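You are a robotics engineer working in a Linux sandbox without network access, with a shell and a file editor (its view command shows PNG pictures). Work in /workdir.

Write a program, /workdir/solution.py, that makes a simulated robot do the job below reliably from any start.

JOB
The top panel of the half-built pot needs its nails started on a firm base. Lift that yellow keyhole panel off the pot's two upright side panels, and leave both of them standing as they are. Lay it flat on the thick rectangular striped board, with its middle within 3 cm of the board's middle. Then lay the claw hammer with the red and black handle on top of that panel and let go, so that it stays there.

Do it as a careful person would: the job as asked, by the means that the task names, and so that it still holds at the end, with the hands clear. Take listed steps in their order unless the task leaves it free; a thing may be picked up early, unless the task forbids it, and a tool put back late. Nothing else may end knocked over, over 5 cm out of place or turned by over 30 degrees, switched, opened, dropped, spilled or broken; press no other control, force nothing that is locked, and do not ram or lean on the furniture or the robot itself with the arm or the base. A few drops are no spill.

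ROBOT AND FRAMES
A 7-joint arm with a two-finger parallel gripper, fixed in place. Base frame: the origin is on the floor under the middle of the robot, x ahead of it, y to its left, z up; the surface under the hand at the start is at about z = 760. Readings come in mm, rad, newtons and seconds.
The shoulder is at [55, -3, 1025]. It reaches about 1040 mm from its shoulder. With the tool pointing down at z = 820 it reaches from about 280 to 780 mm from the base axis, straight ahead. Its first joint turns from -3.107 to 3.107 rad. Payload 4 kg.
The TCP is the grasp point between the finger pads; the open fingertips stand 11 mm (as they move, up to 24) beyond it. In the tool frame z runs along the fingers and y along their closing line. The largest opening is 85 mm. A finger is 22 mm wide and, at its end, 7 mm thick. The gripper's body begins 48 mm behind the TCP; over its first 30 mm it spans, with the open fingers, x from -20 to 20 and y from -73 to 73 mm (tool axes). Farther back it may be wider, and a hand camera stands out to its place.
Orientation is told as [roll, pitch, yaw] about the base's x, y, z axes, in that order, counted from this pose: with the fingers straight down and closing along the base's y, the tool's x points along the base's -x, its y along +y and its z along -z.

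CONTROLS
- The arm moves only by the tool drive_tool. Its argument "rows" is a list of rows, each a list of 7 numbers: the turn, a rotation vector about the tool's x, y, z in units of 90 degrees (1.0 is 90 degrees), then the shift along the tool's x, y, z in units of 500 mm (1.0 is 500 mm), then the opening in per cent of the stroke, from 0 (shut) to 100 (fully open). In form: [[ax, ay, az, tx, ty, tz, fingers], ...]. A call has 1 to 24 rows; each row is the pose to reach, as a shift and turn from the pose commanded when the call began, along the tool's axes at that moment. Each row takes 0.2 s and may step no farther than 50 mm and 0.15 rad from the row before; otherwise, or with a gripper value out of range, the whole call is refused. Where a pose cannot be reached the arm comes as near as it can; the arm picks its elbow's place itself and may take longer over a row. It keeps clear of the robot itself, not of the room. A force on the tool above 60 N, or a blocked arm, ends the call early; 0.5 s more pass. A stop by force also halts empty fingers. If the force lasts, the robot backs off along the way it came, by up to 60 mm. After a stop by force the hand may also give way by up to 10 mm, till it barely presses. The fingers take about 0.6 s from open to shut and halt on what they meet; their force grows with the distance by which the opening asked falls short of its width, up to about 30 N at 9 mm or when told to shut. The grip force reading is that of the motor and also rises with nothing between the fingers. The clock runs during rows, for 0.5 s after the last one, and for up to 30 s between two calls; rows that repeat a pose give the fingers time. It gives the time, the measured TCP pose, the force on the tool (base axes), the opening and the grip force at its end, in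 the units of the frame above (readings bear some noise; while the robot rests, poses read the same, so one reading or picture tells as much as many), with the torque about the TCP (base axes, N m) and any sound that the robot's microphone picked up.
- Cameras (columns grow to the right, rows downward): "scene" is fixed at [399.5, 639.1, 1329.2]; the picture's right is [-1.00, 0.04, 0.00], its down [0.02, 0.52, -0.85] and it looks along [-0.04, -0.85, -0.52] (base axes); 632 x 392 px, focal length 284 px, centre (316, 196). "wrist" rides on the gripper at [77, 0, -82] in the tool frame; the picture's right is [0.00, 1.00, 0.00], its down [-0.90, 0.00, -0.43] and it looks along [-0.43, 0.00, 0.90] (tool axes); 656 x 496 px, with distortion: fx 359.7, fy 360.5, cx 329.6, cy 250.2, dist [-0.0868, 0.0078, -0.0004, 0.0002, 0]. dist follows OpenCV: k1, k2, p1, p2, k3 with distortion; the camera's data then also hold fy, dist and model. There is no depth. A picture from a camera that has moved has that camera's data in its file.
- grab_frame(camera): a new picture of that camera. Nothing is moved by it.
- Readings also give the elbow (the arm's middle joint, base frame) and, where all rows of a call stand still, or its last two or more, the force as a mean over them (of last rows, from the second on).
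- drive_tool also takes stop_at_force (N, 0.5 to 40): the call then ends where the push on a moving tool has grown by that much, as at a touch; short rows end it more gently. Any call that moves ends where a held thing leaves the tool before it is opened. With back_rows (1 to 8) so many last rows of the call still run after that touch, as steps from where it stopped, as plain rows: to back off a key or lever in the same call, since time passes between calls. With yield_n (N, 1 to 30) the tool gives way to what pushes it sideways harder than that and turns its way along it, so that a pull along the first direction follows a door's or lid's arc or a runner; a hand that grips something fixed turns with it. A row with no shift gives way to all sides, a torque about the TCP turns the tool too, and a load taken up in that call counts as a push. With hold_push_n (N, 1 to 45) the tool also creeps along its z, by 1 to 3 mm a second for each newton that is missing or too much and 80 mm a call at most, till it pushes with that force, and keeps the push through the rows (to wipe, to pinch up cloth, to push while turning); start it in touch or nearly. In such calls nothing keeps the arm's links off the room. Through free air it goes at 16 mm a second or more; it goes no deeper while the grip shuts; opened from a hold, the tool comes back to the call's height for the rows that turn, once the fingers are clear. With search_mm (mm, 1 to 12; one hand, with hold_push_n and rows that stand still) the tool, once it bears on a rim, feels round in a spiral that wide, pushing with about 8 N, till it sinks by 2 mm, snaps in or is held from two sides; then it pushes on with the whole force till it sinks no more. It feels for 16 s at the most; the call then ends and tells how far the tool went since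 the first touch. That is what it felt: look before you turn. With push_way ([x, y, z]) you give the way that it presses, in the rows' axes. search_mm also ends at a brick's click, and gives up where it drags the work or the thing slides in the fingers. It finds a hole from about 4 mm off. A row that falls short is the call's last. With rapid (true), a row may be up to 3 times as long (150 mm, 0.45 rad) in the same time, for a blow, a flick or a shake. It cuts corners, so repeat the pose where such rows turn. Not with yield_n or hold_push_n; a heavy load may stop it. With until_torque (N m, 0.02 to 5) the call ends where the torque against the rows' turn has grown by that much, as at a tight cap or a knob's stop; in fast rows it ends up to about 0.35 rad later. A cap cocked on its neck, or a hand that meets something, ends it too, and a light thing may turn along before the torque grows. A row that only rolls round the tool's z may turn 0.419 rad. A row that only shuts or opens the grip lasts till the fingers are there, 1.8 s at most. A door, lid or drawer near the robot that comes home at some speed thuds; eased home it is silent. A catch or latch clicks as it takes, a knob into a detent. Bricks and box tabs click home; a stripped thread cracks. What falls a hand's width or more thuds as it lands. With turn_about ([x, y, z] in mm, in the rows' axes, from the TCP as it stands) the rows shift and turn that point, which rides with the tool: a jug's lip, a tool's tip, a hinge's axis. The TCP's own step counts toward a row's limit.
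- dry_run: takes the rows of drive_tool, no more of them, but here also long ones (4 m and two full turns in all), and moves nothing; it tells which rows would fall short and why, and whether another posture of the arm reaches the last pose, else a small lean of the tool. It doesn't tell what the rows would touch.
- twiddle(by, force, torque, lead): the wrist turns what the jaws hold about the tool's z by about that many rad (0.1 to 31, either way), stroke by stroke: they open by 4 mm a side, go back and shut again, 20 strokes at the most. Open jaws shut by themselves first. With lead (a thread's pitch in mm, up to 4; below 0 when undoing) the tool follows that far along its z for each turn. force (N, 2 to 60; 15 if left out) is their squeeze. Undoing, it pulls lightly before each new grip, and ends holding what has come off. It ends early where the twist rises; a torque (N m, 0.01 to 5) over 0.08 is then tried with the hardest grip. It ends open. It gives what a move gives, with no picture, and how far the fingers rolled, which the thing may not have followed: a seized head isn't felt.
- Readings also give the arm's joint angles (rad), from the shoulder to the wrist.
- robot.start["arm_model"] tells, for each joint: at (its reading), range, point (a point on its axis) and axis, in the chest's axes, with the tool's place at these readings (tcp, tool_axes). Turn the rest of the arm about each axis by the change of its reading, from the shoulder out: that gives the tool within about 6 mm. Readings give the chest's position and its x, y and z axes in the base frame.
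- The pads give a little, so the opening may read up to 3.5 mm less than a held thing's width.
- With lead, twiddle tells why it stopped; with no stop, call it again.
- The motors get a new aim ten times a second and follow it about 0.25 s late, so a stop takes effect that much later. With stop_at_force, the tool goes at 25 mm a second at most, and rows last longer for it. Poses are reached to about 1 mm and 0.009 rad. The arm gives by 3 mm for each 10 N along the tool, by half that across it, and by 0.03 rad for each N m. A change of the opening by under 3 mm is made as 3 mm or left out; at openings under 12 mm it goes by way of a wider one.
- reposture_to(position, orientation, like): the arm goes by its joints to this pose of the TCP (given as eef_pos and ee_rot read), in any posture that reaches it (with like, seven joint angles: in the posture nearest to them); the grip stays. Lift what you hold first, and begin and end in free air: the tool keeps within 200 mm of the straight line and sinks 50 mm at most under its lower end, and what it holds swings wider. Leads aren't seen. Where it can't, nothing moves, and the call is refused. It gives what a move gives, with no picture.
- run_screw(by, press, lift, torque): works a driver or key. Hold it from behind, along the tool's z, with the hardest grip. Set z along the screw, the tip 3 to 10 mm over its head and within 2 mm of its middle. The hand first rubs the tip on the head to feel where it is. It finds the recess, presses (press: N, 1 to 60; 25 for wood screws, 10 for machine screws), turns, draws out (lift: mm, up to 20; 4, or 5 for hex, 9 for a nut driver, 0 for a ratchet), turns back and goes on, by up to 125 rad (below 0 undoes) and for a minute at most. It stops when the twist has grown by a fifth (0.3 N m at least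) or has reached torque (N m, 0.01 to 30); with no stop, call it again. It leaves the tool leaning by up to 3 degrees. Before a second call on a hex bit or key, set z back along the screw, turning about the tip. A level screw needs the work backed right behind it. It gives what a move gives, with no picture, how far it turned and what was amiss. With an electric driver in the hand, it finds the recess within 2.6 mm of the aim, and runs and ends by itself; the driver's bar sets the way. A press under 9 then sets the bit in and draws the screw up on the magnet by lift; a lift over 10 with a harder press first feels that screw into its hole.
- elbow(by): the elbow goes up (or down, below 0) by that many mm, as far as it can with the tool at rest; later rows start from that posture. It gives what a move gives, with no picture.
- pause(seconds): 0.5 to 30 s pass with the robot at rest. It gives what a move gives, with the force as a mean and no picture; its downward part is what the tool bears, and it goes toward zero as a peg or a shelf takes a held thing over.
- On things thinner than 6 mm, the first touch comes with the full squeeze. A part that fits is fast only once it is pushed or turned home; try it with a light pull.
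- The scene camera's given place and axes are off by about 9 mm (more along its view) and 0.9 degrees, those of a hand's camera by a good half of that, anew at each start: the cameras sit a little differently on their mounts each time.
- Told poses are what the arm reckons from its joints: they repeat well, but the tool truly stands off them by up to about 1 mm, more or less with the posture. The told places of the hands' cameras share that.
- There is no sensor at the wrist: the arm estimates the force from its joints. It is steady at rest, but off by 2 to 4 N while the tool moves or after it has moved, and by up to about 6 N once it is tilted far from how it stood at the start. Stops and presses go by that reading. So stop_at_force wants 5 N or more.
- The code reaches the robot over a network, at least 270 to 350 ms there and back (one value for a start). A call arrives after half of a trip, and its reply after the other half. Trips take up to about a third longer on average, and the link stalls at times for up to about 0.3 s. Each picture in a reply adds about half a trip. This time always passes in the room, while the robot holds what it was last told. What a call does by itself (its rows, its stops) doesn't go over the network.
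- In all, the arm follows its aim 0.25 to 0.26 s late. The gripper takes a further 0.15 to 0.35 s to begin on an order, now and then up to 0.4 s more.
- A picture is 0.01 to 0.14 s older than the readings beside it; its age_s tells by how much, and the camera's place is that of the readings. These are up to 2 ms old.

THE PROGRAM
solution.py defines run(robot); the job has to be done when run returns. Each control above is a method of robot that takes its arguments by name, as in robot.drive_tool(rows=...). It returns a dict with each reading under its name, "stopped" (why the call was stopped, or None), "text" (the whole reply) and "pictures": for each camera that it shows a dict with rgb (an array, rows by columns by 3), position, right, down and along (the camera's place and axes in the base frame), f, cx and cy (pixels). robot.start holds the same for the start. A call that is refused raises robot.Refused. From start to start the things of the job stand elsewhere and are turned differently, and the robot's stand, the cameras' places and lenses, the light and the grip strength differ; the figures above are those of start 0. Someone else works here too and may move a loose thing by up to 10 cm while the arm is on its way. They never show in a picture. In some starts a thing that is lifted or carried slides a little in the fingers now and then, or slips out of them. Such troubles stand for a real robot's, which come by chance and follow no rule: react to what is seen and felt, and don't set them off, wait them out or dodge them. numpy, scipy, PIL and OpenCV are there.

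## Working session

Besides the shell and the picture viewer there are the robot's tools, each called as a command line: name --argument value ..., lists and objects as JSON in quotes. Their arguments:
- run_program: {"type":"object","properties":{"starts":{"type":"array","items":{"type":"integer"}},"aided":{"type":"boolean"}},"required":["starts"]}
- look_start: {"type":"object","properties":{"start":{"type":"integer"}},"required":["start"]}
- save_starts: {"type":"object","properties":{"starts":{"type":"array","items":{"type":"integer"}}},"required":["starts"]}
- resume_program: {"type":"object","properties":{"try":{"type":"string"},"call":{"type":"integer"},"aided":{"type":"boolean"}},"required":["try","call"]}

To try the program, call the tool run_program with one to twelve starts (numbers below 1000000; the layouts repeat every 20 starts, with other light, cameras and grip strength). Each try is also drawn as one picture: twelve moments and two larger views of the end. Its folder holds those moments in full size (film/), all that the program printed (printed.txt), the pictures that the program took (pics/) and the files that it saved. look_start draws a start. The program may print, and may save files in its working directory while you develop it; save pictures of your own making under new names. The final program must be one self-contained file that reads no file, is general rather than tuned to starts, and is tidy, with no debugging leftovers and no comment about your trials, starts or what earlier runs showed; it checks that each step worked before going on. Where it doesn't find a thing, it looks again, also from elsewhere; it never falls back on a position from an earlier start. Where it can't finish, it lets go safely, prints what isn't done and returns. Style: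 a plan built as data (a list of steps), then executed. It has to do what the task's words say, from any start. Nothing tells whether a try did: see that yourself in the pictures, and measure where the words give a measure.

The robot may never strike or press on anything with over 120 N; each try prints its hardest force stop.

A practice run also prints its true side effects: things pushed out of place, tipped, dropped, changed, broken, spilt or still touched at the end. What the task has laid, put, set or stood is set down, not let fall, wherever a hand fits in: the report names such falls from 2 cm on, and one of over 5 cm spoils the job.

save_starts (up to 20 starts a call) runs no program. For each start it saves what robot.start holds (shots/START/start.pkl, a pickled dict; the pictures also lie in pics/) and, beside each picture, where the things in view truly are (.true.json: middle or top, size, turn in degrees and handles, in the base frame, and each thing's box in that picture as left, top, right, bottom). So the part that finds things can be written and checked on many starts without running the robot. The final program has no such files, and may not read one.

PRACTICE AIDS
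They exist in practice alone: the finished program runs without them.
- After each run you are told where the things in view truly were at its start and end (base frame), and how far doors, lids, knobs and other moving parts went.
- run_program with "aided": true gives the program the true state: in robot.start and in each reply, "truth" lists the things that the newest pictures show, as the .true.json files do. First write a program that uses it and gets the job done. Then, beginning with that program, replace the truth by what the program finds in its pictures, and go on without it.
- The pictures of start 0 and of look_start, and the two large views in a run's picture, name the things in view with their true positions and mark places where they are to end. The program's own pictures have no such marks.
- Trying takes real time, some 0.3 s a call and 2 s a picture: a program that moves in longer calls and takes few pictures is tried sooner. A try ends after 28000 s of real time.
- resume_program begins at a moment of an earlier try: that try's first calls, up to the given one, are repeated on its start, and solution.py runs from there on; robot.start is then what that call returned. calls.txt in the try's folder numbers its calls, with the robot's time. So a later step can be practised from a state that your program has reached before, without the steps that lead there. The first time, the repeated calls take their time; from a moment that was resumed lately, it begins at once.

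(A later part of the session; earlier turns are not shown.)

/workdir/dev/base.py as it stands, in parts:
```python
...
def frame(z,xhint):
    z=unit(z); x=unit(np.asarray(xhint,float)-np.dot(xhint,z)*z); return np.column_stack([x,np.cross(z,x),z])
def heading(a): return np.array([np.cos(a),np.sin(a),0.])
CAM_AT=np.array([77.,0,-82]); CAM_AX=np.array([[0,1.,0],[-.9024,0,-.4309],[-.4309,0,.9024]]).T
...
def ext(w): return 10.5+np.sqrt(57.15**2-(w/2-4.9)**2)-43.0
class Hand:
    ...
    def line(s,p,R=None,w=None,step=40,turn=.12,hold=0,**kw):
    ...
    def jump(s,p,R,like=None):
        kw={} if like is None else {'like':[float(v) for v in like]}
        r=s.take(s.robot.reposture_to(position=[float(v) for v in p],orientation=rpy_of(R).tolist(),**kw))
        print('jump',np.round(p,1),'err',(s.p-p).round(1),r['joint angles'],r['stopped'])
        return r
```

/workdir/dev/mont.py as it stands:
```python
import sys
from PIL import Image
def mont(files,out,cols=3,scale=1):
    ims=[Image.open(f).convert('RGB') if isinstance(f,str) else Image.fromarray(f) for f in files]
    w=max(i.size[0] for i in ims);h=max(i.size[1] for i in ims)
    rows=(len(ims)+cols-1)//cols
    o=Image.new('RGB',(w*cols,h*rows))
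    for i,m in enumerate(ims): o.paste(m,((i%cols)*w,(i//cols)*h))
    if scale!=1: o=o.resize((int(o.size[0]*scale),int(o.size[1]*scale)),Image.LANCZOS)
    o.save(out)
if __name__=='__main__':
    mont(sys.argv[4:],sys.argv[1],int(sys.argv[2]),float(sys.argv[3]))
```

View /workdir/pics/a.png

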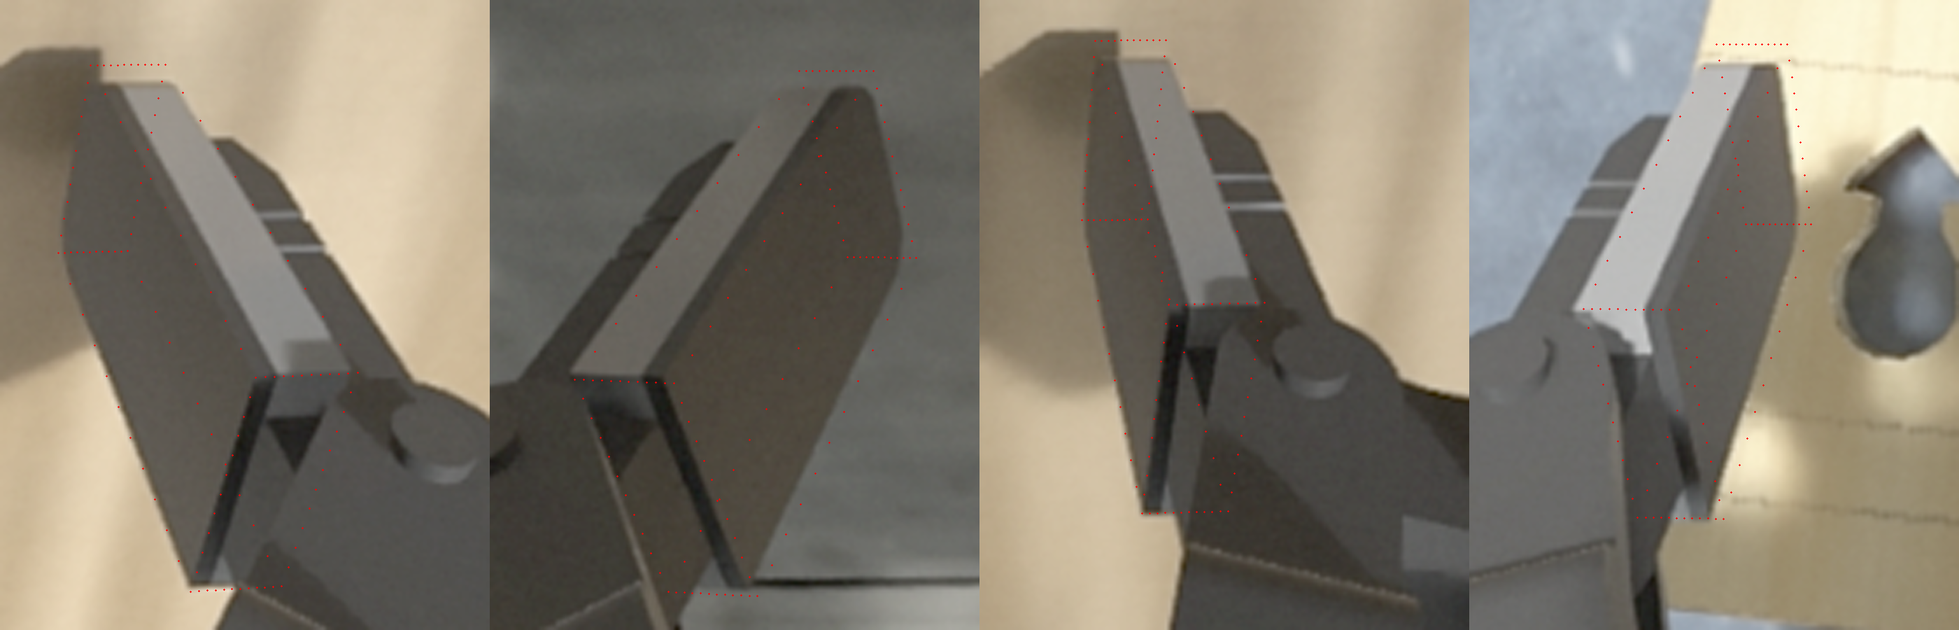

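```bash
cd /workdir; cat > dev/ex4.py <<'E'
def cam_pose(pos,az,pitch):
    R=frame(np.sin(pitch+.445)*heading(az)-[0,0,np.cos(pitch+.445)],heading(az)*np.cos(pitch+.445)+[0,0,np.sin(pitch+.445)])
    return pos-R@CAM_AT,R
def run(robot):
    tr={t['name']:t for t in robot.start['truth'] if not(t['name']=='drilled keyhole panel' and t['centre'][2]<830)}
    c=np.array(tr['drilled keyhole panel']['centre']); b=np.array(tr['scrap board']['centre']);h=np.array(tr['claw hammer']['centre'])
    D=np.radians; H=Hand(robot); out=[]
    def snap(tag):
        r=robot.grab_frame(camera='wrist'); out.append((tag,{k:v for k,v in H.r.items() if k!='pictures'},r['pictures']['wrist'],r['truth']))
    def nat(p): return [np.arctan2(p[1],p[0]-60),.5,0,1.5,0,.9,0]
    a0=np.arctan2(H.p[1],H.p[0])
    ac=np.arctan2(c[1],c[0]); sg=np.sign(ac-a0)
    for a,r,z,pitch in((a0,480,1300,-3),(a0,620,1270,12),(a0+sg*.6,620,1270,12),(a0+sg*.6,480,1300,-3)):
        p,R=cam_pose(r*heading(a)+[0,0,z],a,D(pitch)); H.jump(p,R,nat(p)); snap('survey')
    P=Rot.from_euler('xz',[D(9.5),D(tr['drilled keyhole panel']['yaw'])]).as_matrix()
    tilt=D(48); e=np.array([np.sin(D(5)),-np.cos(D(5)),0]); z=P@(np.sin(tilt)*e+np.array([0,0,-np.cos(tilt)]))
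    R=frame(z,P[:,2]); w=45
    def at(depth,dy=0): return c+P@np.array([-26,-4+dy,5-depth])-ext(w)*z+11*R[:,0]
    H.jump(at(-90,50),R,nat(c)); snap('p90')
    H.line(at(-25),R,45,hold=2); snap('p25')
    H.line(at(-120,50),R,85)
    ah=np.arctan2(h[1],h[0])
    p,R=cam_pose(h+[0,0,300]-30*heading(ah),ah,D(-3)); H.jump(p,R,nat(p)); snap('hammer')
    ah=np.arctan2(b[1],b[0])
    p,R=cam_pose(b+[0,0,380]-30*heading(ah),ah,D(-8)); H.jump(p,R,nat(p)); snap('board')
    pickle.dump(out,open('views.pkl','wb'))
E
cat dev/base.py dev/ex4.py > solution.py
```

```text
(no output)
```

run_program --starts '[1,2,3,4,5,6,7,8,10,12,13,19]' --aided true

```text
start 1: the program ran to its end; ended at 32 s after 17 calls; force stops 0; side effects: work panel doesn't lie flat; picture: runs/005_start1/film.png
truly, at the start (base frame, mm): drilled keyhole panel middle [812.0, -227.0, 836.0], turned 38.0 degrees; scrap board middle [510.0, -35.0, 772.0], turned 22.0 degrees; claw hammer middle [593.0, -288.0, 773.0], turned -123.0 degrees; plain panel middle [841.0, -196.0, 798.0], turned 123.0 degrees; plain panel middle [776.0, -247.0, 798.0], turned 133.0 degrees; wooden pot middle [572.0, 253.0, 841.0], turned -88.0 degrees; wooden pot middle [673.0, 268.0, 842.0], turned -89.0 degrees; wooden pot middle [664.0, 372.0, 841.0], turned -88.0 degrees; wooden pot middle [665.0, 475.0, 841.0], turned 2.0 degrees; wooden pot middle [810.0, 264.0, 841.0], turned -86.0 degrees; wooden pot middle [787.0, 381.0, 842.0], turned -85.0 degrees
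truly, at the end (base frame, mm): drilled keyhole panel middle [812.0, -227.0, 836.0], turned 38.0 degrees; scrap board middle [510.0, -35.0, 772.0], turned 22.0 degrees; claw hammer middle [593.0, -288.0, 773.0], turned -123.0 degrees; plain panel middle [841.0, -196.0, 798.0], turned 123.0 degrees; plain panel middle [776.0, -247.0, 798.0], turned 133.0 degrees; wooden pot middle [572.0, 253.0, 841.0], turned -88.0 degrees; wooden pot middle [673.0, 268.0, 842.0], turned -89.0 degrees
truly, parts that move: drill trigger slides from 0 (shut) to 8 (open) mm: -0 at the start, -0 to -0 on the way, -0 at the end
jump [ 403.3  176.6 1194.8] err [ 0.1  0.1 -0.4] [0.271, -0.101, -0.199, 1.552, 0.005, 1.299, -0.058] None
jump [ 557.7  244.2 1158.1] err [0.2 0.3 0.2] [0.192, 0.15, -0.337, 1.546, 0.148, 0.81, -0.164] None
jump [ 598.2 -113.3 1158.1] err [ 0.1 -0.3  0.2] [-0.494, 0.134, -0.316, 1.564, 0.054, 0.798, -0.017] None
jump [ 432.5  -82.  1194.8] err [-0.3  0.1  0. ] [-0.436, -0.119, -0.168, 1.567, -0.051, 1.293, 0.079] None
jump [ 769.6 -216.2  961.2] err [ 0.4 -0.1 -0.4] [0.143, 0.81, 0.565, 1.22, -0.019, 0.63, -0.66] None
line [ 793.3 -246.6  888.9] err [-0.5  0.3  0.3] [ 0.003 -0.005  0.   ] F [-1.9, -0.9, 0.9] M [0.08, -0.02, 0.21] w 45.2 0.0 None []
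line [ 772.6 -220.1  990.8] err [-0.4  1.2  0.7] [-0.001  0.002  0.003] F [-1.2, -0.7, 2.0] M [0.07, 0.03, 0.22] w 85.2 0.0 None []
jump [ 530.2 -257.5  967.8] err [-0.3  0.  -0.1] [-0.37, 0.363, 0.201, 1.761, -0.176, 0.639, 0.209] None
jump [ 431.4  -29.6 1050.6] err [-0.3 -0.1  0.5] [-0.305, -0.042, -0.208, 1.93, -0.017, 0.944, 0.033] None

start 2: the program ran to its end; ended at 32 s after 17 calls; force stops 0; side effects: work panel doesn't lie flat; picture: runs/005_start2/film.png
truly, at the start (base frame, mm): drilled keyhole panel middle [812.0, -177.0, 836.0], turned 38.0 degrees; scrap board middle [455.0, 35.0, 772.0], turned 114.0 degrees; claw hammer middle [593.0, -238.0, 773.0], turned -123.0 degrees; plain panel middle [841.0, -146.0, 798.0], turned 123.0 degrees; plain panel middle [776.0, -197.0, 798.0], turned 133.0 degrees; drill trigger middle [399.0, -479.0, 785.0], slid to -0.0 (shut 0.0, open 8.0); electric drill middle [410.0, -472.0, 784.0], turned -8.0 degrees; drill chuck middle [500.0, -544.0, 791.0], turned to -0.0 degrees (shut 0.0, open 360.0)
truly, at the end (base frame, mm): drilled keyhole panel middle [812.0, -177.0, 836.0], turned 38.0 degrees; scrap board middle [455.0, 35.0, 772.0], turned 114.0 degrees; claw hammer middle [593.0, -238.0, 773.0], turned -123.0 degrees; plain panel middle [841.0, -146.0, 798.0], turned 123.0 degrees; plain panel middle [776.0, -197.0, 798.0], turned 133.0 degrees; wooden pot middle [572.0, 303.0, 841.0], turned -88.0 degrees
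truly, parts that move: drill trigger slides from 0 (shut) to 8 (open) mm: -0 at the start, -0 to -0 on the way, -0 at the end; drill chuck turns from 0 (shut) to 360 (open) degrees: -0 at the start, -0 to -0 on the way, -0 at the end
jump [ 385.  -213.4 1194.8] err [ 0.4  0.2 -0.6] [-0.766, -0.096, -0.133, 1.548, -0.059, 1.299, 0.131] None
jump [ 532.5 -295.2 1158.1] err [ 0.7 -0.2 -0.6] [-0.824, 0.154, -0.279, 1.543, 0.012, 0.803, 0.045] None
jump [ 606.1   57.1 1158.1] err [0.5 0.1 0. ] [-0.255, 0.141, -0.426, 1.562, 0.131, 0.803, -0.115] None
jump [ 438.3   41.3 1194.8] err [-0.6  0.1  0.2] [-0.04, -0.119, -0.129, 1.566, -0.014, 1.299, 0.007] None
jump [ 769.6 -166.2  961.2] err [ 0.  -0.  -0.5] [0.312, 0.834, 0.742, 1.257, -0.18, 0.648, -0.623] None
line [ 793.3 -196.6  888.9] err [-0.2 -0.5  0.5] [-0.003  0.006 -0.005] F [0.5, 0.5, 0.9] M [-0.08, -0.03, -0.04] w 45.2 0.1 None []
line [ 772.6 -170.1  990.8] err [-0.6  0.5  0.9] [-0.002 -0.005  0.002] F [2.2, 2.1, 1.5] M [-0.2, 0.27, -0.32] w 85.1 0.1 None []
jump [ 528.3 -212.   967.8] err [-0.8  0.6 -0.3] [-0.674, 0.339, -0.305, 1.819, 0.155, 0.611, -0.082] None
jump [ 376.4   29.  1050.6] err [-0.5  0.7 -0.4] [-0.045, -0.18, -0.112, 2.051, -0.028, 0.965, 0.021] None

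start 3: the program ran to its end; ended at 33 s after 17 calls; force stops 0; side effects: work panel doesn't lie flat; picture: runs/005_start3/film.png
truly, at the start (base frame, mm): drilled keyhole panel middle [862.0, -127.0, 836.0], turned 38.0 degrees; scrap board middle [579.0, 54.0, 772.0], turned 163.0 degrees; claw hammer middle [643.0, -188.0, 773.0], turned -123.0 degrees; plain panel middle [891.0, -96.0, 798.0], turned 123.0 degrees; plain panel middle [826.0, -147.0, 798.0], turned 133.0 degrees; tool drawer middle [455.0, 130.0, 636.0], slid to 0.0 (shut 0.0, open 300.0); wooden pot middle [622.0, 353.0, 841.0], turned -88.0 degrees
truly, at the end (base frame, mm): drilled keyhole panel middle [862.0, -127.0, 836.0], turned 38.0 degrees; scrap board middle [579.0, 54.0, 772.0], turned 163.0 degrees; claw hammer middle [643.0, -188.0, 773.0], turned -123.0 degrees; plain panel middle [891.0, -96.0, 798.0], turned 123.0 degrees; plain panel middle [826.0, -147.0, 798.0], turned 133.0 degrees; wooden pot middle [622.0, 353.0, 841.0], turned -88.0 degrees; tool drawer middle [455.0, 130.0, 636.0], slid to 0.0 (shut 0.0, open 300.0); wooden pot middle [723.0, 368.0, 842.0], turned -89.0 degrees
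truly, parts that move: tool drawer slides from 0 (shut) to 300 (open) mm: 0 at the start, 0 to 0 on the way, 0 at the end; drill trigger slides from 0 (shut) to 8 (open) mm: -0 at the start, -0 to -0 on the way, -0 at the end; drill chuck turns from 0 (shut) to 360 (open) degrees: -0 at the start, -0 to -0 on the way, -0 at the end
jump [ 440.1  -11.2 1194.8] err [0.3 0.2 0.4] [-0.192, -0.117, -0.129, 1.564, -0.031, 1.302, 0.037] None
jump [ 608.6  -15.5 1158.1] err [-0.2  0.1  0.1] [-0.291, 0.127, -0.298, 1.574, 0.065, 0.789, -0.049] None
jump [ 493.6 -356.4 1158.1] err [ 0.1 -0.3 -0.2] [-0.97, 0.159, -0.295, 1.541, 0.002, 0.791, 0.072] None
jump [ 356.9 -257.7 1194.8] err [-0.7  0.1  0.6] [-0.866, -0.091, -0.093, 1.543, -0.066, 1.293, 0.15] None
jump [ 819.6 -116.2  961.2] err [ 0.2  0.5 -0.3] [0.337, 0.956, 0.764, 0.997, -0.187, 0.827, -0.726] None
line [ 843.3 -146.6  888.9] err [-0.5  0.1  0.4] [ 0.006 -0.001 -0.003] F [-0.5, 2.1, 1.6] M [-0.26, 0.05, -0.11] w 45.1 0.1 None []
line [ 822.6 -120.1  990.8] err [-0.6 -0.2 -0. ] [-0.002 -0.005  0.002] F [0.0, 0.7, 0.0] M [-0.3, -0.01, 0.08] w 85.3 0.1 None []
jump [ 576.  -168.4  967.8] err [0.1 0.2 0. ] [-0.143, 0.377, 0.251, 1.745, -0.199, 0.642, 0.209] None
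jump [ 500.6   46.7 1050.6] err [-0.4  0.   0.2] [-0.187, 0.136, -0.335, 1.754, 0.075, 0.953, -0.082] None

start 4: the program ran to its end; ended at 33 s after 17 calls; force stops 0; side effects: work panel doesn't lie flat; picture: runs/005_start4/film.png
truly, at the start (base frame, mm): drilled keyhole panel middle [862.0, 23.0, 836.0], turned 38.0 degrees; scrap board middle [569.0, 188.0, 772.0], turned -70.0 degrees; claw hammer middle [643.0, -38.0, 773.0], turned -123.0 degrees; plain panel middle [891.0, 54.0, 798.0], turned 123.0 degrees; plain panel middle [826.0, 3.0, 798.0], turned 133.0 degrees; wooden pot middle [622.0, 503.0, 841.0], turned -88.0 degrees
truly, at the end (base frame, mm): drilled keyhole panel middle [862.0, 23.0, 836.0], turned 38.0 degrees; scrap board middle [569.0, 188.0, 772.0], turned -70.0 degrees; claw hammer middle [643.0, -38.0, 773.0], turned -123.0 degrees; plain panel middle [891.0, 54.0, 798.0], turned 123.0 degrees; plain panel middle [826.0, 3.0, 798.0], turned 133.0 degrees; wooden pot middle [622.0, 503.0, 841.0], turned -88.0 degrees
truly, parts that move: drill chuck turns from 0 (shut) to 360 (open) degrees: -0 at the start, -0 to -0 on the way, -0 at the end; drill trigger slides from 0 (shut) to 8 (open) mm: -0 at the start, -0 to -0 on the way, -0 at the end
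jump [ 421.9  125.6 1194.8] err [-0.1  0.  -0.3] [0.002, -0.108, -0.288, 1.553, -0.033, 1.302, -0.002] None
jump [ 583.5  173.7 1158.1] err [-0.2  0.2  0. ] [0.061, 0.138, -0.321, 1.56, 0.131, 0.801, -0.138] None
jump [ 579.7 -186.1 1158.1] err [-0.2 -0.5 -0.1] [-0.649, 0.138, -0.328, 1.564, 0.031, 0.791, 0.016] None
jump [ 419.2 -134.6 1194.8] err [-0.1 -0.1  0.2] [-0.586, -0.112, -0.166, 1.559, -0.065, 1.299, 0.115] None
jump [819.6  33.8 961.2] err [0.  0.3 0.2] [0.539, 1.026, 0.813, 0.848, -0.147, 1.023, -0.962] None
line [843.3   3.4 888.9] err [ 0.5 -0.4 -0.1] [-0.003 -0.003 -0.002] F [1.7, -1.1, 1.2] M [0.16, 0.28, 0.14] w 45.2 0.0 None []
line [822.6  29.9 990.8] err [-0.7 -0.   0.3] [-0.001 -0.004 -0.001] F [0.5, -0.1, -0.3] M [0.13, 0.1, 0.12] w 85.1 0.1 None []
jump [573.4 -33.9 967.8] err [-0.7  0.1  0.5] [-0.272, 0.332, -0.265, 1.822, 0.168, 0.607, -0.136] None
jump [ 494.2  163.3 1050.6] err [-0.2  0.2  0.7] [0.134, 0.182, -0.284, 1.698, 0.099, 0.965, -0.129] None

start 5: the program ran to its end; ended at 32 s after 17 calls; force stops 0; side effects: work panel doesn't lie flat; picture: runs/005_start5/film.png
truly, at the start (base frame, mm): drilled keyhole panel middle [812.0, -177.0, 836.0], turned 38.0 degrees; scrap board middle [448.0, 100.0, 772.0], turned 104.0 degrees; claw hammer middle [593.0, -238.0, 773.0], turned -123.0 degrees; plain panel middle [841.0, -146.0, 798.0], turned 123.0 degrees; plain panel middle [776.0, -197.0, 798.0], turned 133.0 degrees; drill trigger middle [399.0, -479.0, 785.0], slid to -0.0 (shut 0.0, open 8.0); electric drill middle [410.0, -472.0, 784.0], turned -8.0 degrees; drill chuck middle [500.0, -544.0, 791.0], turned to -0.0 degrees (shut 0.0, open 360.0)
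truly, at the end (base frame, mm): drilled keyhole panel middle [812.0, -177.0, 836.0], turned 38.0 degrees; scrap board middle [448.0, 100.0, 772.0], turned 104.0 degrees; claw hammer middle [593.0, -238.0, 773.0], turned -123.0 degrees; plain panel middle [841.0, -146.0, 798.0], turned 123.0 degrees; plain panel middle [776.0, -197.0, 798.0], turned 133.0 degrees; wooden pot middle [572.0, 303.0, 841.0], turned -88.0 degrees; tool drawer middle [405.0, 80.0, 636.0], slid to 0.0 (shut 0.0, open 300.0)
truly, parts that move: drill trigger slides from 0 (shut) to 8 (open) mm: -0 at the start, -0 to -0 on the way, -0 at the end; drill chuck turns from 0 (shut) to 360 (open) degrees: -0 at the start, -0 to -0 on the way, -0 at the end; pliers handle turns from 0 (shut) to 30 (open) degrees: 0 at the start, 0 to 0 on the way, 0 at the end; tool drawer slides from 0 (shut) to 300 (open) mm: 0 at the start, 0 to 0 on the way, 0 at the end
jump [ 264.1 -352.2 1194.8] err [ 0.5 -0.2  0. ] [-1.183, -0.049, -0.082, 1.503, -0.07, 1.304, 0.176] None
jump [ 365.3 -487.1 1158.1] err [0.4 0.2 0.1] [-1.218, 0.19, -0.206, 1.494, -0.028, 0.812, 0.11] None
jump [ 576.5 -195.8 1158.1] err [ 0.2  0.6 -0.1] [-0.674, 0.14, -0.34, 1.562, 0.045, 0.791, 0.007] None
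jump [ 416.9 -141.5 1194.8] err [-0.6  0.1  0.1] [-0.59, -0.108, -0.159, 1.557, -0.054, 1.3, 0.105] None
jump [ 769.6 -166.2  961.2] err [0.7 0.9 0.3] [0.319, 0.843, 0.757, 1.243, -0.194, 0.668, -0.623] None
line [ 793.3 -196.6  888.9] err [-0.6 -1.  -0.2] [-0.006 -0.001  0.002] F [-0.1, 0.5, -1.3] M [-0.19, 0.16, -0.17] w 45.2 0.0 None []
line [ 772.6 -170.1  990.8] err [-0.9 -0.4  0.9] [ 0.004 -0.004  0.002] F [0.6, -0.3, -1.9] M [0.06, 0.12, -0.18] w 85.2 0.0 None []
jump [ 528.3 -212.   967.8] err [0.1 0.2 0.6] [-0.675, 0.339, -0.311, 1.819, 0.168, 0.611, -0.101] None
jump [ 371.1   82.8 1050.6] err [-0.2  0.8  0.3] [0.023, -0.169, -0.211, 2.039, -0.028, 0.962, -0.007] None

start 6: the program ran to its end; ended at 33 s after 17 calls; force stops 0; side effects: work panel doesn't lie flat; picture: runs/005_start6/film.png
truly, at the start (base frame, mm): drilled keyhole panel middle [862.0, -227.0, 836.0], turned 38.0 degrees; scrap board middle [598.0, -106.0, 772.0], turned 91.0 degrees; claw hammer middle [643.0, -288.0, 773.0], turned -123.0 degrees; plain panel middle [891.0, -196.0, 798.0], turned 123.0 degrees; plain panel middle [826.0, -247.0, 798.0], turned 133.0 degrees; drill trigger middle [449.0, -529.0, 785.0], slid to -0.0 (shut 0.0, open 8.0); electric drill middle [460.0, -522.0, 784.0], turned -8.0 degrees; drill chuck middle [550.0, -594.0, 791.0], turned to -0.0 degrees (shut 0.0, open 360.0)
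truly, at the end (base frame, mm): drilled keyhole panel middle [862.0, -227.0, 836.0], turned 38.0 degrees; scrap board middle [598.0, -106.0, 772.0], turned 91.0 degrees; claw hammer middle [643.0, -288.0, 773.0], turned -123.0 degrees; plain panel middle [891.0, -196.0, 798.0], turned 123.0 degrees; plain panel middle [826.0, -247.0, 798.0], turned 133.0 degrees; wooden pot middle [622.0, 253.0, 841.0], turned -88.0 degrees
truly, parts that move: drill trigger slides from 0 (shut) to 8 (open) mm: -0 at the start, -0 to -0 on the way, -0 at the end; drill chuck turns from 0 (shut) to 360 (open) degrees: -0 at the start, -0 to -0 on the way, -0 at the end
jump [ 277.8 -341.5 1194.8] err [ 0.2 -0.5  0. ] [-1.152, -0.058, -0.086, 1.515, -0.077, 1.293, 0.18] None
jump [ 384.1 -472.3 1158.1] err [ 0.8 -0.3 -0.7] [-1.18, 0.185, -0.209, 1.503, -0.026, 0.805, 0.108] None
jump [ 583.7 -172.9 1158.1] err [-0.1  0.5  0.1] [-0.639, 0.138, -0.356, 1.566, 0.059, 0.789, -0.014] None
jump [ 422.1 -125.1 1194.8] err [-0.1  0.5  0.1] [-0.552, -0.112, -0.168, 1.56, -0.052, 1.299, 0.096] None
jump [ 819.6 -216.2  961.2] err [ 0.  -0.2  0.2] [0.106, 0.935, 0.592, 0.958, -0.103, 0.778, -0.637] None
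line [ 843.3 -246.6  888.9] err [ 0.1 -0.2 -0.6] [-0.002 -0.001  0.   ] F [-0.3, 0.2, 1.9] M [0.0, 0.1, 0.15] w 45.1 0.2 None []
line [ 822.6 -220.1  990.8] err [-0.9  0.5  0.5] [-0.003 -0.    -0.001] F [0.5, -0.4, 1.7] M [0.08, 0.06, 0.17] w 85.3 0.0 None []
jump [ 579.3 -259.5  967.8] err [ 0.1 -0.1  0.2] [-0.37, 0.456, 0.159, 1.609, -0.159, 0.696, 0.182] None
jump [ 520.4  -92.2 1050.6] err [-0.2 -0.3 -0.1] [-0.405, 0.194, -0.236, 1.682, 0.047, 0.967, -0.019] None

start 7: the program ran to its end; ended at 36 s after 17 calls; force stops 0; side effects: work panel doesn't lie flat; picture: runs/005_start7/film.png
truly, at the start (base frame, mm): drilled keyhole panel middle [862.0, -277.0, 836.0], turned 38.0 degrees; scrap board middle [568.0, 45.0, 772.0], turned 72.0 degrees; claw hammer middle [643.0, -338.0, 773.0], turned -123.0 degrees; plain panel middle [891.0, -246.0, 798.0], turned 123.0 degrees; plain panel middle [826.0, -297.0, 798.0], turned 133.0 degrees; wooden pot middle [622.0, 203.0, 841.0], turned -88.0 degrees
truly, at the end (base frame, mm): drilled keyhole panel middle [862.0, -277.0, 836.0], turned 38.0 degrees; scrap board middle [568.0, 45.0, 772.0], turned 72.0 degrees; claw hammer middle [643.0, -338.0, 773.0], turned -123.0 degrees; plain panel middle [891.0, -246.0, 798.0], turned 123.0 degrees; plain panel middle [826.0, -297.0, 798.0], turned 133.0 degrees; wooden pot middle [622.0, 203.0, 841.0], turned -88.0 degrees; wooden pot middle [723.0, 218.0, 842.0], turned -89.0 degrees; wooden pot middle [714.0, 322.0, 841.0], turned -88.0 degrees
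truly, parts that move: drill trigger slides from 0 (shut) to 8 (open) mm: -0 at the start, -0 to -0 on the way, -0 at the end; drill chuck turns from 0 (shut) to 360 (open) degrees: -0 at the start, -0 to -0 on the way, -0 at the end
jump [ 422.8 -122.8 1194.8] err [-0.6  0.1  0. ] [-0.487, -0.11, -0.115, 1.559, -0.049, 1.304, 0.087] None
jump [ 584.7 -169.8 1158.1] err [ 0.4  0.1 -0.4] [-0.593, 0.14, -0.304, 1.557, 0.035, 0.803, 0.01] None
jump [ 386.6 -470.3 1158.1] err [ 0.2 -0.3  0.3] [-1.203, 0.183, -0.239, 1.508, -0.03, 0.799, 0.113] None
jump [ 279.6 -340.1 1194.8] err [ 0.1 -0.   0.5] [-1.243, -0.056, -0.175, 1.51, -0.086, 1.299, 0.188] None
jump [ 819.6 -266.2  961.2] err [ 0.6  0.6 -0.1] [0.031, 0.958, 0.618, 0.92, -0.194, 0.768, -0.525] None
line [ 843.3 -296.6  888.9] err [-0.4 -0.6 -0.8] [ 0.    -0.003 -0.002] F [-0.1, -2.7, -2.6] M [0.22, -0.07, 0.01] w 45.1 0.1 None []
line [ 822.6 -270.1  990.8] err [ 0.2 -0.8  0.6] [0.    0.004 0.003] F [-0.8, -0.6, -1.8] M [0.07, -0.08, -0.05] w 85.1 0.0 None []
jump [ 581.2 -305.5  967.8] err [-0.4 -0.5  0.1] [-0.445, 0.504, 0.154, 1.529, -0.159, 0.724, 0.18] None
jump [ 489.5   38.8 1050.6] err [-0.4  0.   0.4] [-0.241, 0.108, -0.368, 1.785, 0.065, 0.948, -0.072] None

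start 8: the program ran to its end; ended at 33 s after 17 calls; force stops 0; side effects: work panel doesn't lie flat; picture: runs/005_start8/film.png
truly, at the start (base frame, mm): drilled keyhole panel middle [812.0, -327.0, 836.0], turned 38.0 degrees; scrap board middle [501.0, -171.0, 772.0], turned 115.0 degrees; claw hammer middle [593.0, -388.0, 773.0], turned -123.0 degrees; plain panel middle [841.0, -296.0, 798.0], turned 123.0 degrees; plain panel middle [776.0, -347.0, 798.0], turned 133.0 degrees; wooden pot middle [572.0, 153.0, 841.0], turned -88.0 degrees; wooden pot middle [673.0, 168.0, 842.0], turned -89.0 degrees; wooden pot middle [664.0, 272.0, 841.0], turned -88.0 degrees; wooden pot middle [810.0, 164.0, 841.0], turned -86.0 degrees; wooden pot middle [665.0, 375.0, 841.0], turned 2.0 degrees
truly, at the end (base frame, mm): drilled keyhole panel middle [812.0, -327.0, 836.0], turned 38.0 degrees; scrap board middle [501.0, -171.0, 772.0], turned 115.0 degrees; claw hammer middle [593.0, -388.0, 773.0], turned -123.0 degrees; plain panel middle [841.0, -296.0, 798.0], turned 123.0 degrees; plain panel middle [776.0, -347.0, 798.0], turned 133.0 degrees; wooden pot middle [572.0, 153.0, 841.0], turned -88.0 degrees; wooden pot middle [673.0, 168.0, 842.0], turned -89.0 degrees
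truly, parts that move: drill trigger slides from 0 (shut) to 8 (open) mm: -0 at the start, -0 to -0 on the way, -0 at the end
jump [ 435.    67.7 1194.8] err [ 0.4 -0.1  0.4] [-0.023, -0.117, -0.173, 1.566, -0.021, 1.295, 0.009] None
jump [ 601.6   93.6 1158.1] err [ 0.2  0.4 -0.6] [-0.087, 0.134, -0.307, 1.566, 0.099, 0.799, -0.094] None
jump [ 549.4 -262.4 1158.1] err [-0.1  0.  -0.3] [-0.782, 0.147, -0.307, 1.553, 0.016, 0.796, 0.044] None
jump [ 397.2 -189.8 1194.8] err [-0.5 -0.  -0.6] [-0.826, -0.106, -0.232, 1.559, -0.084, 1.292, 0.147] None
jump [ 769.6 -316.2  961.2] err [-0.2 -0.   0.2] [-0.126, 0.834, 0.38, 1.11, 0.045, 0.632, -0.559] None
line [ 793.3 -346.6  888.9] err [ 0.1 -0.  -0.2] [-0.001 -0.001  0.004] F [0.0, 2.1, -1.9] M [-0.29, 0.05, -0.04] w 45.2 0.0 None []
line [ 772.6 -320.1  990.8] err [-0.4  0.1 -1. ] [-0.001  0.002  0.003] F [0.3, 1.7, -3.3] M [-0.34, -0.06, -0.11] w 85.2 0.0 None []
jump [ 534.6 -349.8  967.8] err [-0.1  0.1 -0.3] [-0.59, 0.473, 0.096, 1.583, -0.124, 0.696, 0.169] None
jump [ 426.4 -145.6 1050.6] err [-0.3  0.4  0.7] [-0.625, 0.01, -0.232, 1.881, -0.019, 0.941, 0.072] None

start 10: the program ran to its end; ended at 35 s after 17 calls; force stops 0; side effects: work panel doesn't lie flat; picture: runs/005_start10/film.png
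truly, at the start (base frame, mm): drilled keyhole panel middle [862.0, -327.0, 836.0], turned 38.0 degrees; scrap board middle [532.0, -119.0, 772.0], turned 116.0 degrees; claw hammer middle [643.0, -388.0, 773.0], turned -123.0 degrees; plain panel middle [891.0, -296.0, 798.0], turned 123.0 degrees; plain panel middle [826.0, -347.0, 798.0], turned 133.0 degrees; wooden pot middle [622.0, 153.0, 841.0], turned -88.0 degrees; wooden pot middle [723.0, 168.0, 842.0], turned -89.0 degrees
truly, at the end (base frame, mm): drilled keyhole panel middle [862.0, -327.0, 836.0], turned 38.0 degrees; scrap board middle [532.0, -119.0, 772.0], turned 116.0 degrees; claw hammer middle [643.0, -388.0, 773.0], turned -123.0 degrees; plain panel middle [891.0, -296.0, 798.0], turned 123.0 degrees; plain panel middle [826.0, -347.0, 798.0], turned 133.0 degrees; wooden pot middle [622.0, 153.0, 841.0], turned -88.0 degrees; wooden pot middle [723.0, 168.0, 842.0], turned -89.0 degrees
truly, parts that move: drill trigger slides from 0 (shut) to 8 (open) mm: -0 at the start, -0 to -0 on the way, -0 at the end
jump [ 440.1   -9.7 1194.8] err [ 0.1 -0.1 -0.4] [-0.258, -0.117, -0.185, 1.566, -0.045, 1.3, 0.052] None
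jump [ 608.7  -13.4 1158.1] err [ 0.1  0.1 -0.2] [-0.295, 0.131, -0.309, 1.569, 0.073, 0.796, -0.052] None
jump [ 494.8 -354.8 1158.1] err [-0.6 -0.5 -0.4] [-0.956, 0.159, -0.281, 1.538, 0.002, 0.798, 0.068] None
jump [ 357.8 -256.5 1194.8] err [-0.3 -0.3  0.3] [-0.885, -0.089, -0.117, 1.541, -0.063, 1.295, 0.147] None
jump [ 819.6 -316.2  961.2] err [ 0.2 -0.2 -1.2] [-0.148, 0.963, 0.367, 0.84, 0.035, 0.773, -0.578] None
line [ 843.3 -346.6  888.9] err [-0.1  0.6  1.7] [0.003 0.004 0.002] F [1.3, 0.6, 0.0] M [0.12, 0.14, -0.21] w 45.2 0.1 None []
line [ 822.6 -320.1  990.8] err [-0.6  0.2 -1.1] [-0.005 -0.004  0.005] F [1.1, 0.6, 1.4] M [0.14, 0.22, -0.16] w 85.2 0.0 None []
jump [ 583.3 -352.   967.8] err [-0.3 -0.3 -0.2] [-0.578, 0.56, 0.049, 1.428, -0.079, 0.761, 0.117] None
jump [ 455.1 -101.8 1050.6] err [-0.5  0.  -0.3] [-0.579, 0.051, -0.323, 1.845, 0.0, 0.942, 0.038] None

start 12: the program ran to its end; ended at 30 s after 17 calls; force stops 0; side effects: work panel doesn't lie flat; picture: runs/005_start12/film.png
truly, at the start (base frame, mm): drilled keyhole panel middle [379.0, -841.0, 836.0], turned -7.0 degrees; scrap board middle [280.0, -440.0, 772.0], turned -60.0 degrees; claw hammer middle [180.0, -729.0, 773.0], turned -168.0 degrees; plain panel middle [421.0, -839.0, 798.0], turned 78.0 degrees; plain panel middle [339.0, -829.0, 798.0], turned 88.0 degrees; drill trigger middle [-127.0, -762.0, 785.0], slid to -0.0 (shut 0.0, open 8.0); electric drill middle [-114.0, -765.0, 784.0], turned -53.0 degrees
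truly, at the end (base frame, mm): drilled keyhole panel middle [379.0, -841.0, 836.0], turned -7.0 degrees; scrap board middle [280.0, -440.0, 772.0], turned -60.0 degrees; claw hammer middle [180.0, -729.0, 773.0], turned -168.0 degrees; plain panel middle [421.0, -839.0, 798.0], turned 78.0 degrees; plain panel middle [339.0, -829.0, 798.0], turned 88.0 degrees; wooden pot middle [548.0, -332.0, 841.0], turned -133.0 degrees; tool drawer middle [272.0, -371.0, 636.0], slid to 0.0 (shut 0.0, open 300.0); wooden pot middle [630.0, -392.0, 842.0], turned -134.0 degrees
truly, parts that move: drill trigger slides from 0 (shut) to 8 (open) mm: -0 at the start, -0 to -0 on the way, -0 at the end; drill chuck turns from 0 (shut) to 360 (open) degrees: -0 at the start, -0 to -0 on the way, -0 at the end; tool drawer slides from 0 (shut) to 300 (open) mm: 0 at the start, 0 to 0 on the way, 0 at the end
jump [ -17.  -439.9 1194.8] err [-0.1 -0.2  0. ] [-1.738, 0.044, 0.063, 1.412, -0.079, 1.306, 0.194] None
jump [ -23.6 -608.4 1158.1] err [-0.3 -0.2 -0.6] [-1.747, 0.274, 0.007, 1.381, -0.119, 0.841, 0.195] None
jump [ 324.1 -515.4 1158.1] err [-0.4 -0.9  0.2] [-1.279, 0.197, -0.175, 1.484, -0.04, 0.812, 0.126] None
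jump [ 234.3 -372.7 1194.8] err [-0.5 -0.2  0.2] [-1.312, -0.04, -0.12, 1.496, -0.073, 1.299, 0.187] None
jump [ 356.6 -803.3  961.2] err [0.3 0.8 1.1] [-1.0, 1.07, 0.445, 0.606, -0.12, 0.89, -0.466] None
line [ 351.9 -841.6  888.9] err [-0.2 -1.2 -1.1] [-0.004  0.005 -0.001] F [1.4, -0.7, 1.1] M [0.28, 0.2, 0.17] w 45.3 0.0 None []
line [ 356.  -808.2  990.8] err [-0.8  0.1  1. ] [ 0.002 -0.002  0.   ] F [0.2, -0.8, 0.0] M [0.16, -0.03, 0.19] w 85.1 0.1 None []
jump [ 163.3 -661.3  967.8] err [-0.1  0.3  0.4] [-1.361, 0.649, 0.136, 1.269, -0.171, 0.843, 0.211] None
jump [ 237.7 -373.5 1050.6] err [0.2 0.5 0.6] [-1.258, 0.056, -0.099, 1.834, -0.047, 0.948, 0.178] None

start 13: the program ran to its end; ended at 36 s after 17 calls; force stops 0; side effects: work panel doesn't lie flat; picture: runs/005_start13/film.png
truly, at the start (base frame, mm): drilled keyhole panel middle [812.0, 273.0, 836.0], turned 38.0 degrees; scrap board middle [533.0, 449.0, 772.0], turned 153.0 degrees; claw hammer middle [593.0, 212.0, 773.0], turned -123.0 degrees; plain panel middle [841.0, 304.0, 798.0], turned 123.0 degrees; plain panel middle [776.0, 253.0, 798.0], turned 133.0 degrees
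truly, at the end (base frame, mm): drilled keyhole panel middle [812.0, 273.0, 836.0], turned 38.0 degrees; scrap board middle [533.0, 449.0, 772.0], turned 153.0 degrees; claw hammer middle [593.0, 212.0, 773.0], turned -123.0 degrees; plain panel middle [841.0, 304.0, 798.0], turned 123.0 degrees; plain panel middle [776.0, 253.0, 798.0], turned 133.0 degrees; wooden pot middle [572.0, 753.0, 841.0], turned -88.0 degrees; tool drawer middle [405.0, 530.0, 636.0], slid to 0.0 (shut 0.0, open 300.0)
truly, parts that move: drill trigger slides from 0 (shut) to 8 (open) mm: -0 at the start, -0 to -0 on the way, -0 at the end; tool drawer slides from 0 (shut) to 300 (open) mm: 0 at the start, 0 to 0 on the way, 0 at the end
jump [ 261.7  354.  1194.8] err [-0.2 -0.   0.5] [0.874, -0.047, -0.204, 1.501, 0.045, 1.3, -0.148] None
jump [ 361.9  489.6 1158.1] err [ 0.3 -0.1 -0.3] [0.883, 0.19, -0.215, 1.496, 0.178, 0.817, -0.222] None
jump [ 575.1  199.8 1158.1] err [-0.1 -0.5  0. ] [0.15, 0.136, -0.274, 1.562, 0.117, 0.796, -0.134] None
jump [ 415.9  144.5 1194.8] err [-0.3  0.2  0.3] [0.23, -0.106, -0.148, 1.555, 0.002, 1.302, -0.045] None
jump [769.6 283.8 961.2] err [-0.6  0.1 -0.4] [0.632, 1.319, -0.112, 0.019, 0.782, 1.669, -1.344] None
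line [793.3 253.4 888.9] err [ 0.2 -0.5  0.1] [ 0.001 -0.     0.001] F [0.6, -2.9, 1.1] M [0.26, 0.14, 0.21] w 45.2 0.1 None []
line [772.6 279.9 990.8] err [  3.4  -6.3 -22.5] [ 0.004 -0.003  0.004] F [0.0, -2.4, -0.4] M [0.06, -0.01, 0.11] w 85.3 0.0 None []
jump [527.3 188.5 967.8] err [ 0.5 -0.2  0.2] [0.176, 0.316, -0.278, 1.847, 0.206, 0.609, -0.232] None
jump [ 472.7  398.2 1050.6] err [0.2 0.2 0.3] [0.812, 0.424, 0.049, 1.346, 0.005, 1.07, -0.075] None

start 19: the program ran to its end; ended at 34 s after 17 calls; force stops 0; side effects: work panel doesn't lie flat; picture: runs/005_start19/film.png
truly, at the start (base frame, mm): drilled keyhole panel middle [626.0, -593.0, 836.0], turned -7.0 degrees; scrap board middle [651.0, -198.0, 772.0], turned 36.0 degrees; claw hammer middle [427.0, -481.0, 773.0], turned -168.0 degrees; plain panel middle [668.0, -592.0, 798.0], turned 78.0 degrees; plain panel middle [586.0, -581.0, 798.0], turned 88.0 degrees
truly, at the end (base frame, mm): drilled keyhole panel middle [626.0, -593.0, 836.0], turned -7.0 degrees; scrap board middle [651.0, -198.0, 772.0], turned 36.0 degrees; claw hammer middle [427.0, -481.0, 773.0], turned -168.0 degrees; plain panel middle [668.0, -592.0, 798.0], turned 78.0 degrees; plain panel middle [586.0, -581.0, 798.0], turned 88.0 degrees; wooden pot middle [796.0, -84.0, 841.0], turned -133.0 degrees; wooden pot middle [878.0, -145.0, 842.0], turned -134.0 degrees; tool drawer middle [520.0, -124.0, 636.0], slid to 0.0 (shut 0.0, open 300.0); drilled keyhole panel middle [836.0, -395.0, 799.0], turned -163.0 degrees; wooden pot middle [945.0, -65.0, 841.0], turned -133.0 degrees; drilled keyhole panel middle [870.0, -392.0, 793.0], turned -154.0 degrees
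truly, parts that move: drill chuck turns from 0 (shut) to 360 (open) degrees: -0 at the start, -0 to -0 on the way, -0 at the end; drill trigger slides from 0 (shut) to 8 (open) mm: -0 at the start, -0 to -0 on the way, -0 at the end; tool drawer slides from 0 (shut) to 300 (open) mm: 0 at the start, 0 to 0 on the way, 0 at the end
jump [ 406.  -170.1 1194.8] err [ 0.2 -0.1  0. ] [-0.552, -0.106, -0.052, 1.559, -0.047, 1.295, 0.101] None
jump [ 561.5 -235.3 1158.1] err [-0.  -0.2 -0.6] [-0.742, 0.143, -0.325, 1.559, 0.028, 0.791, 0.031] None
jump [ 330.6 -511.2 1158.1] err [-0.  -0.4 -0.3] [-1.29, 0.197, -0.201, 1.489, -0.042, 0.808, 0.131] None
jump [ 239.1 -369.7 1194.8] err [-0.3  0.3  0.2] [-1.323, -0.044, -0.141, 1.501, -0.077, 1.295, 0.192] None
jump [ 603.6 -555.3  961.2] err [-0.2  0.1 -0.6] [-0.305, 1.059, 0.895, 0.813, -0.271, 1.012, -0.857] None
line [ 598.9 -593.6  888.9] err [0.5 0.2 0.8] [ 0.002 -0.002  0.002] F [1.9, -1.0, -0.2] M [0.04, 0.2, 0.01] w 45.1 0.1 None []
line [ 603.  -560.2  990.8] err [ 0.1  0.7 -0.1] [-0.001  0.001 -0.004] F [1.6, -0.8, 0.2] M [0.04, 0.31, 0.07] w 85.3 0.0 None []
jump [ 380.7 -428.8  967.8] err [-0.7 -0.1  0.1] [-0.867, 0.361, 0.12, 1.761, -0.152, 0.637, 0.229] None
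jump [ 575.6 -175.1 1050.6] err [0.1 0.5 0.3] [-0.391, 0.36, -0.079, 1.447, 0.023, 1.035, 0.017] None
```

```bash
cd /workdir; python3 - <<'E'
import sys,pickle; sys.path.insert(0,'dev')
from mont import mont
ims=[]
for s in (1,2,7,12,19):
    V=pickle.load(open(f'runs/005_start{s}/views.pkl','rb'))
    ims+=[V[i][2]['rgb'] for i in (0,1,2,4,7)]
mont(ims,'pics/a.png',5,.58)
E
```

```text
(no output)
```

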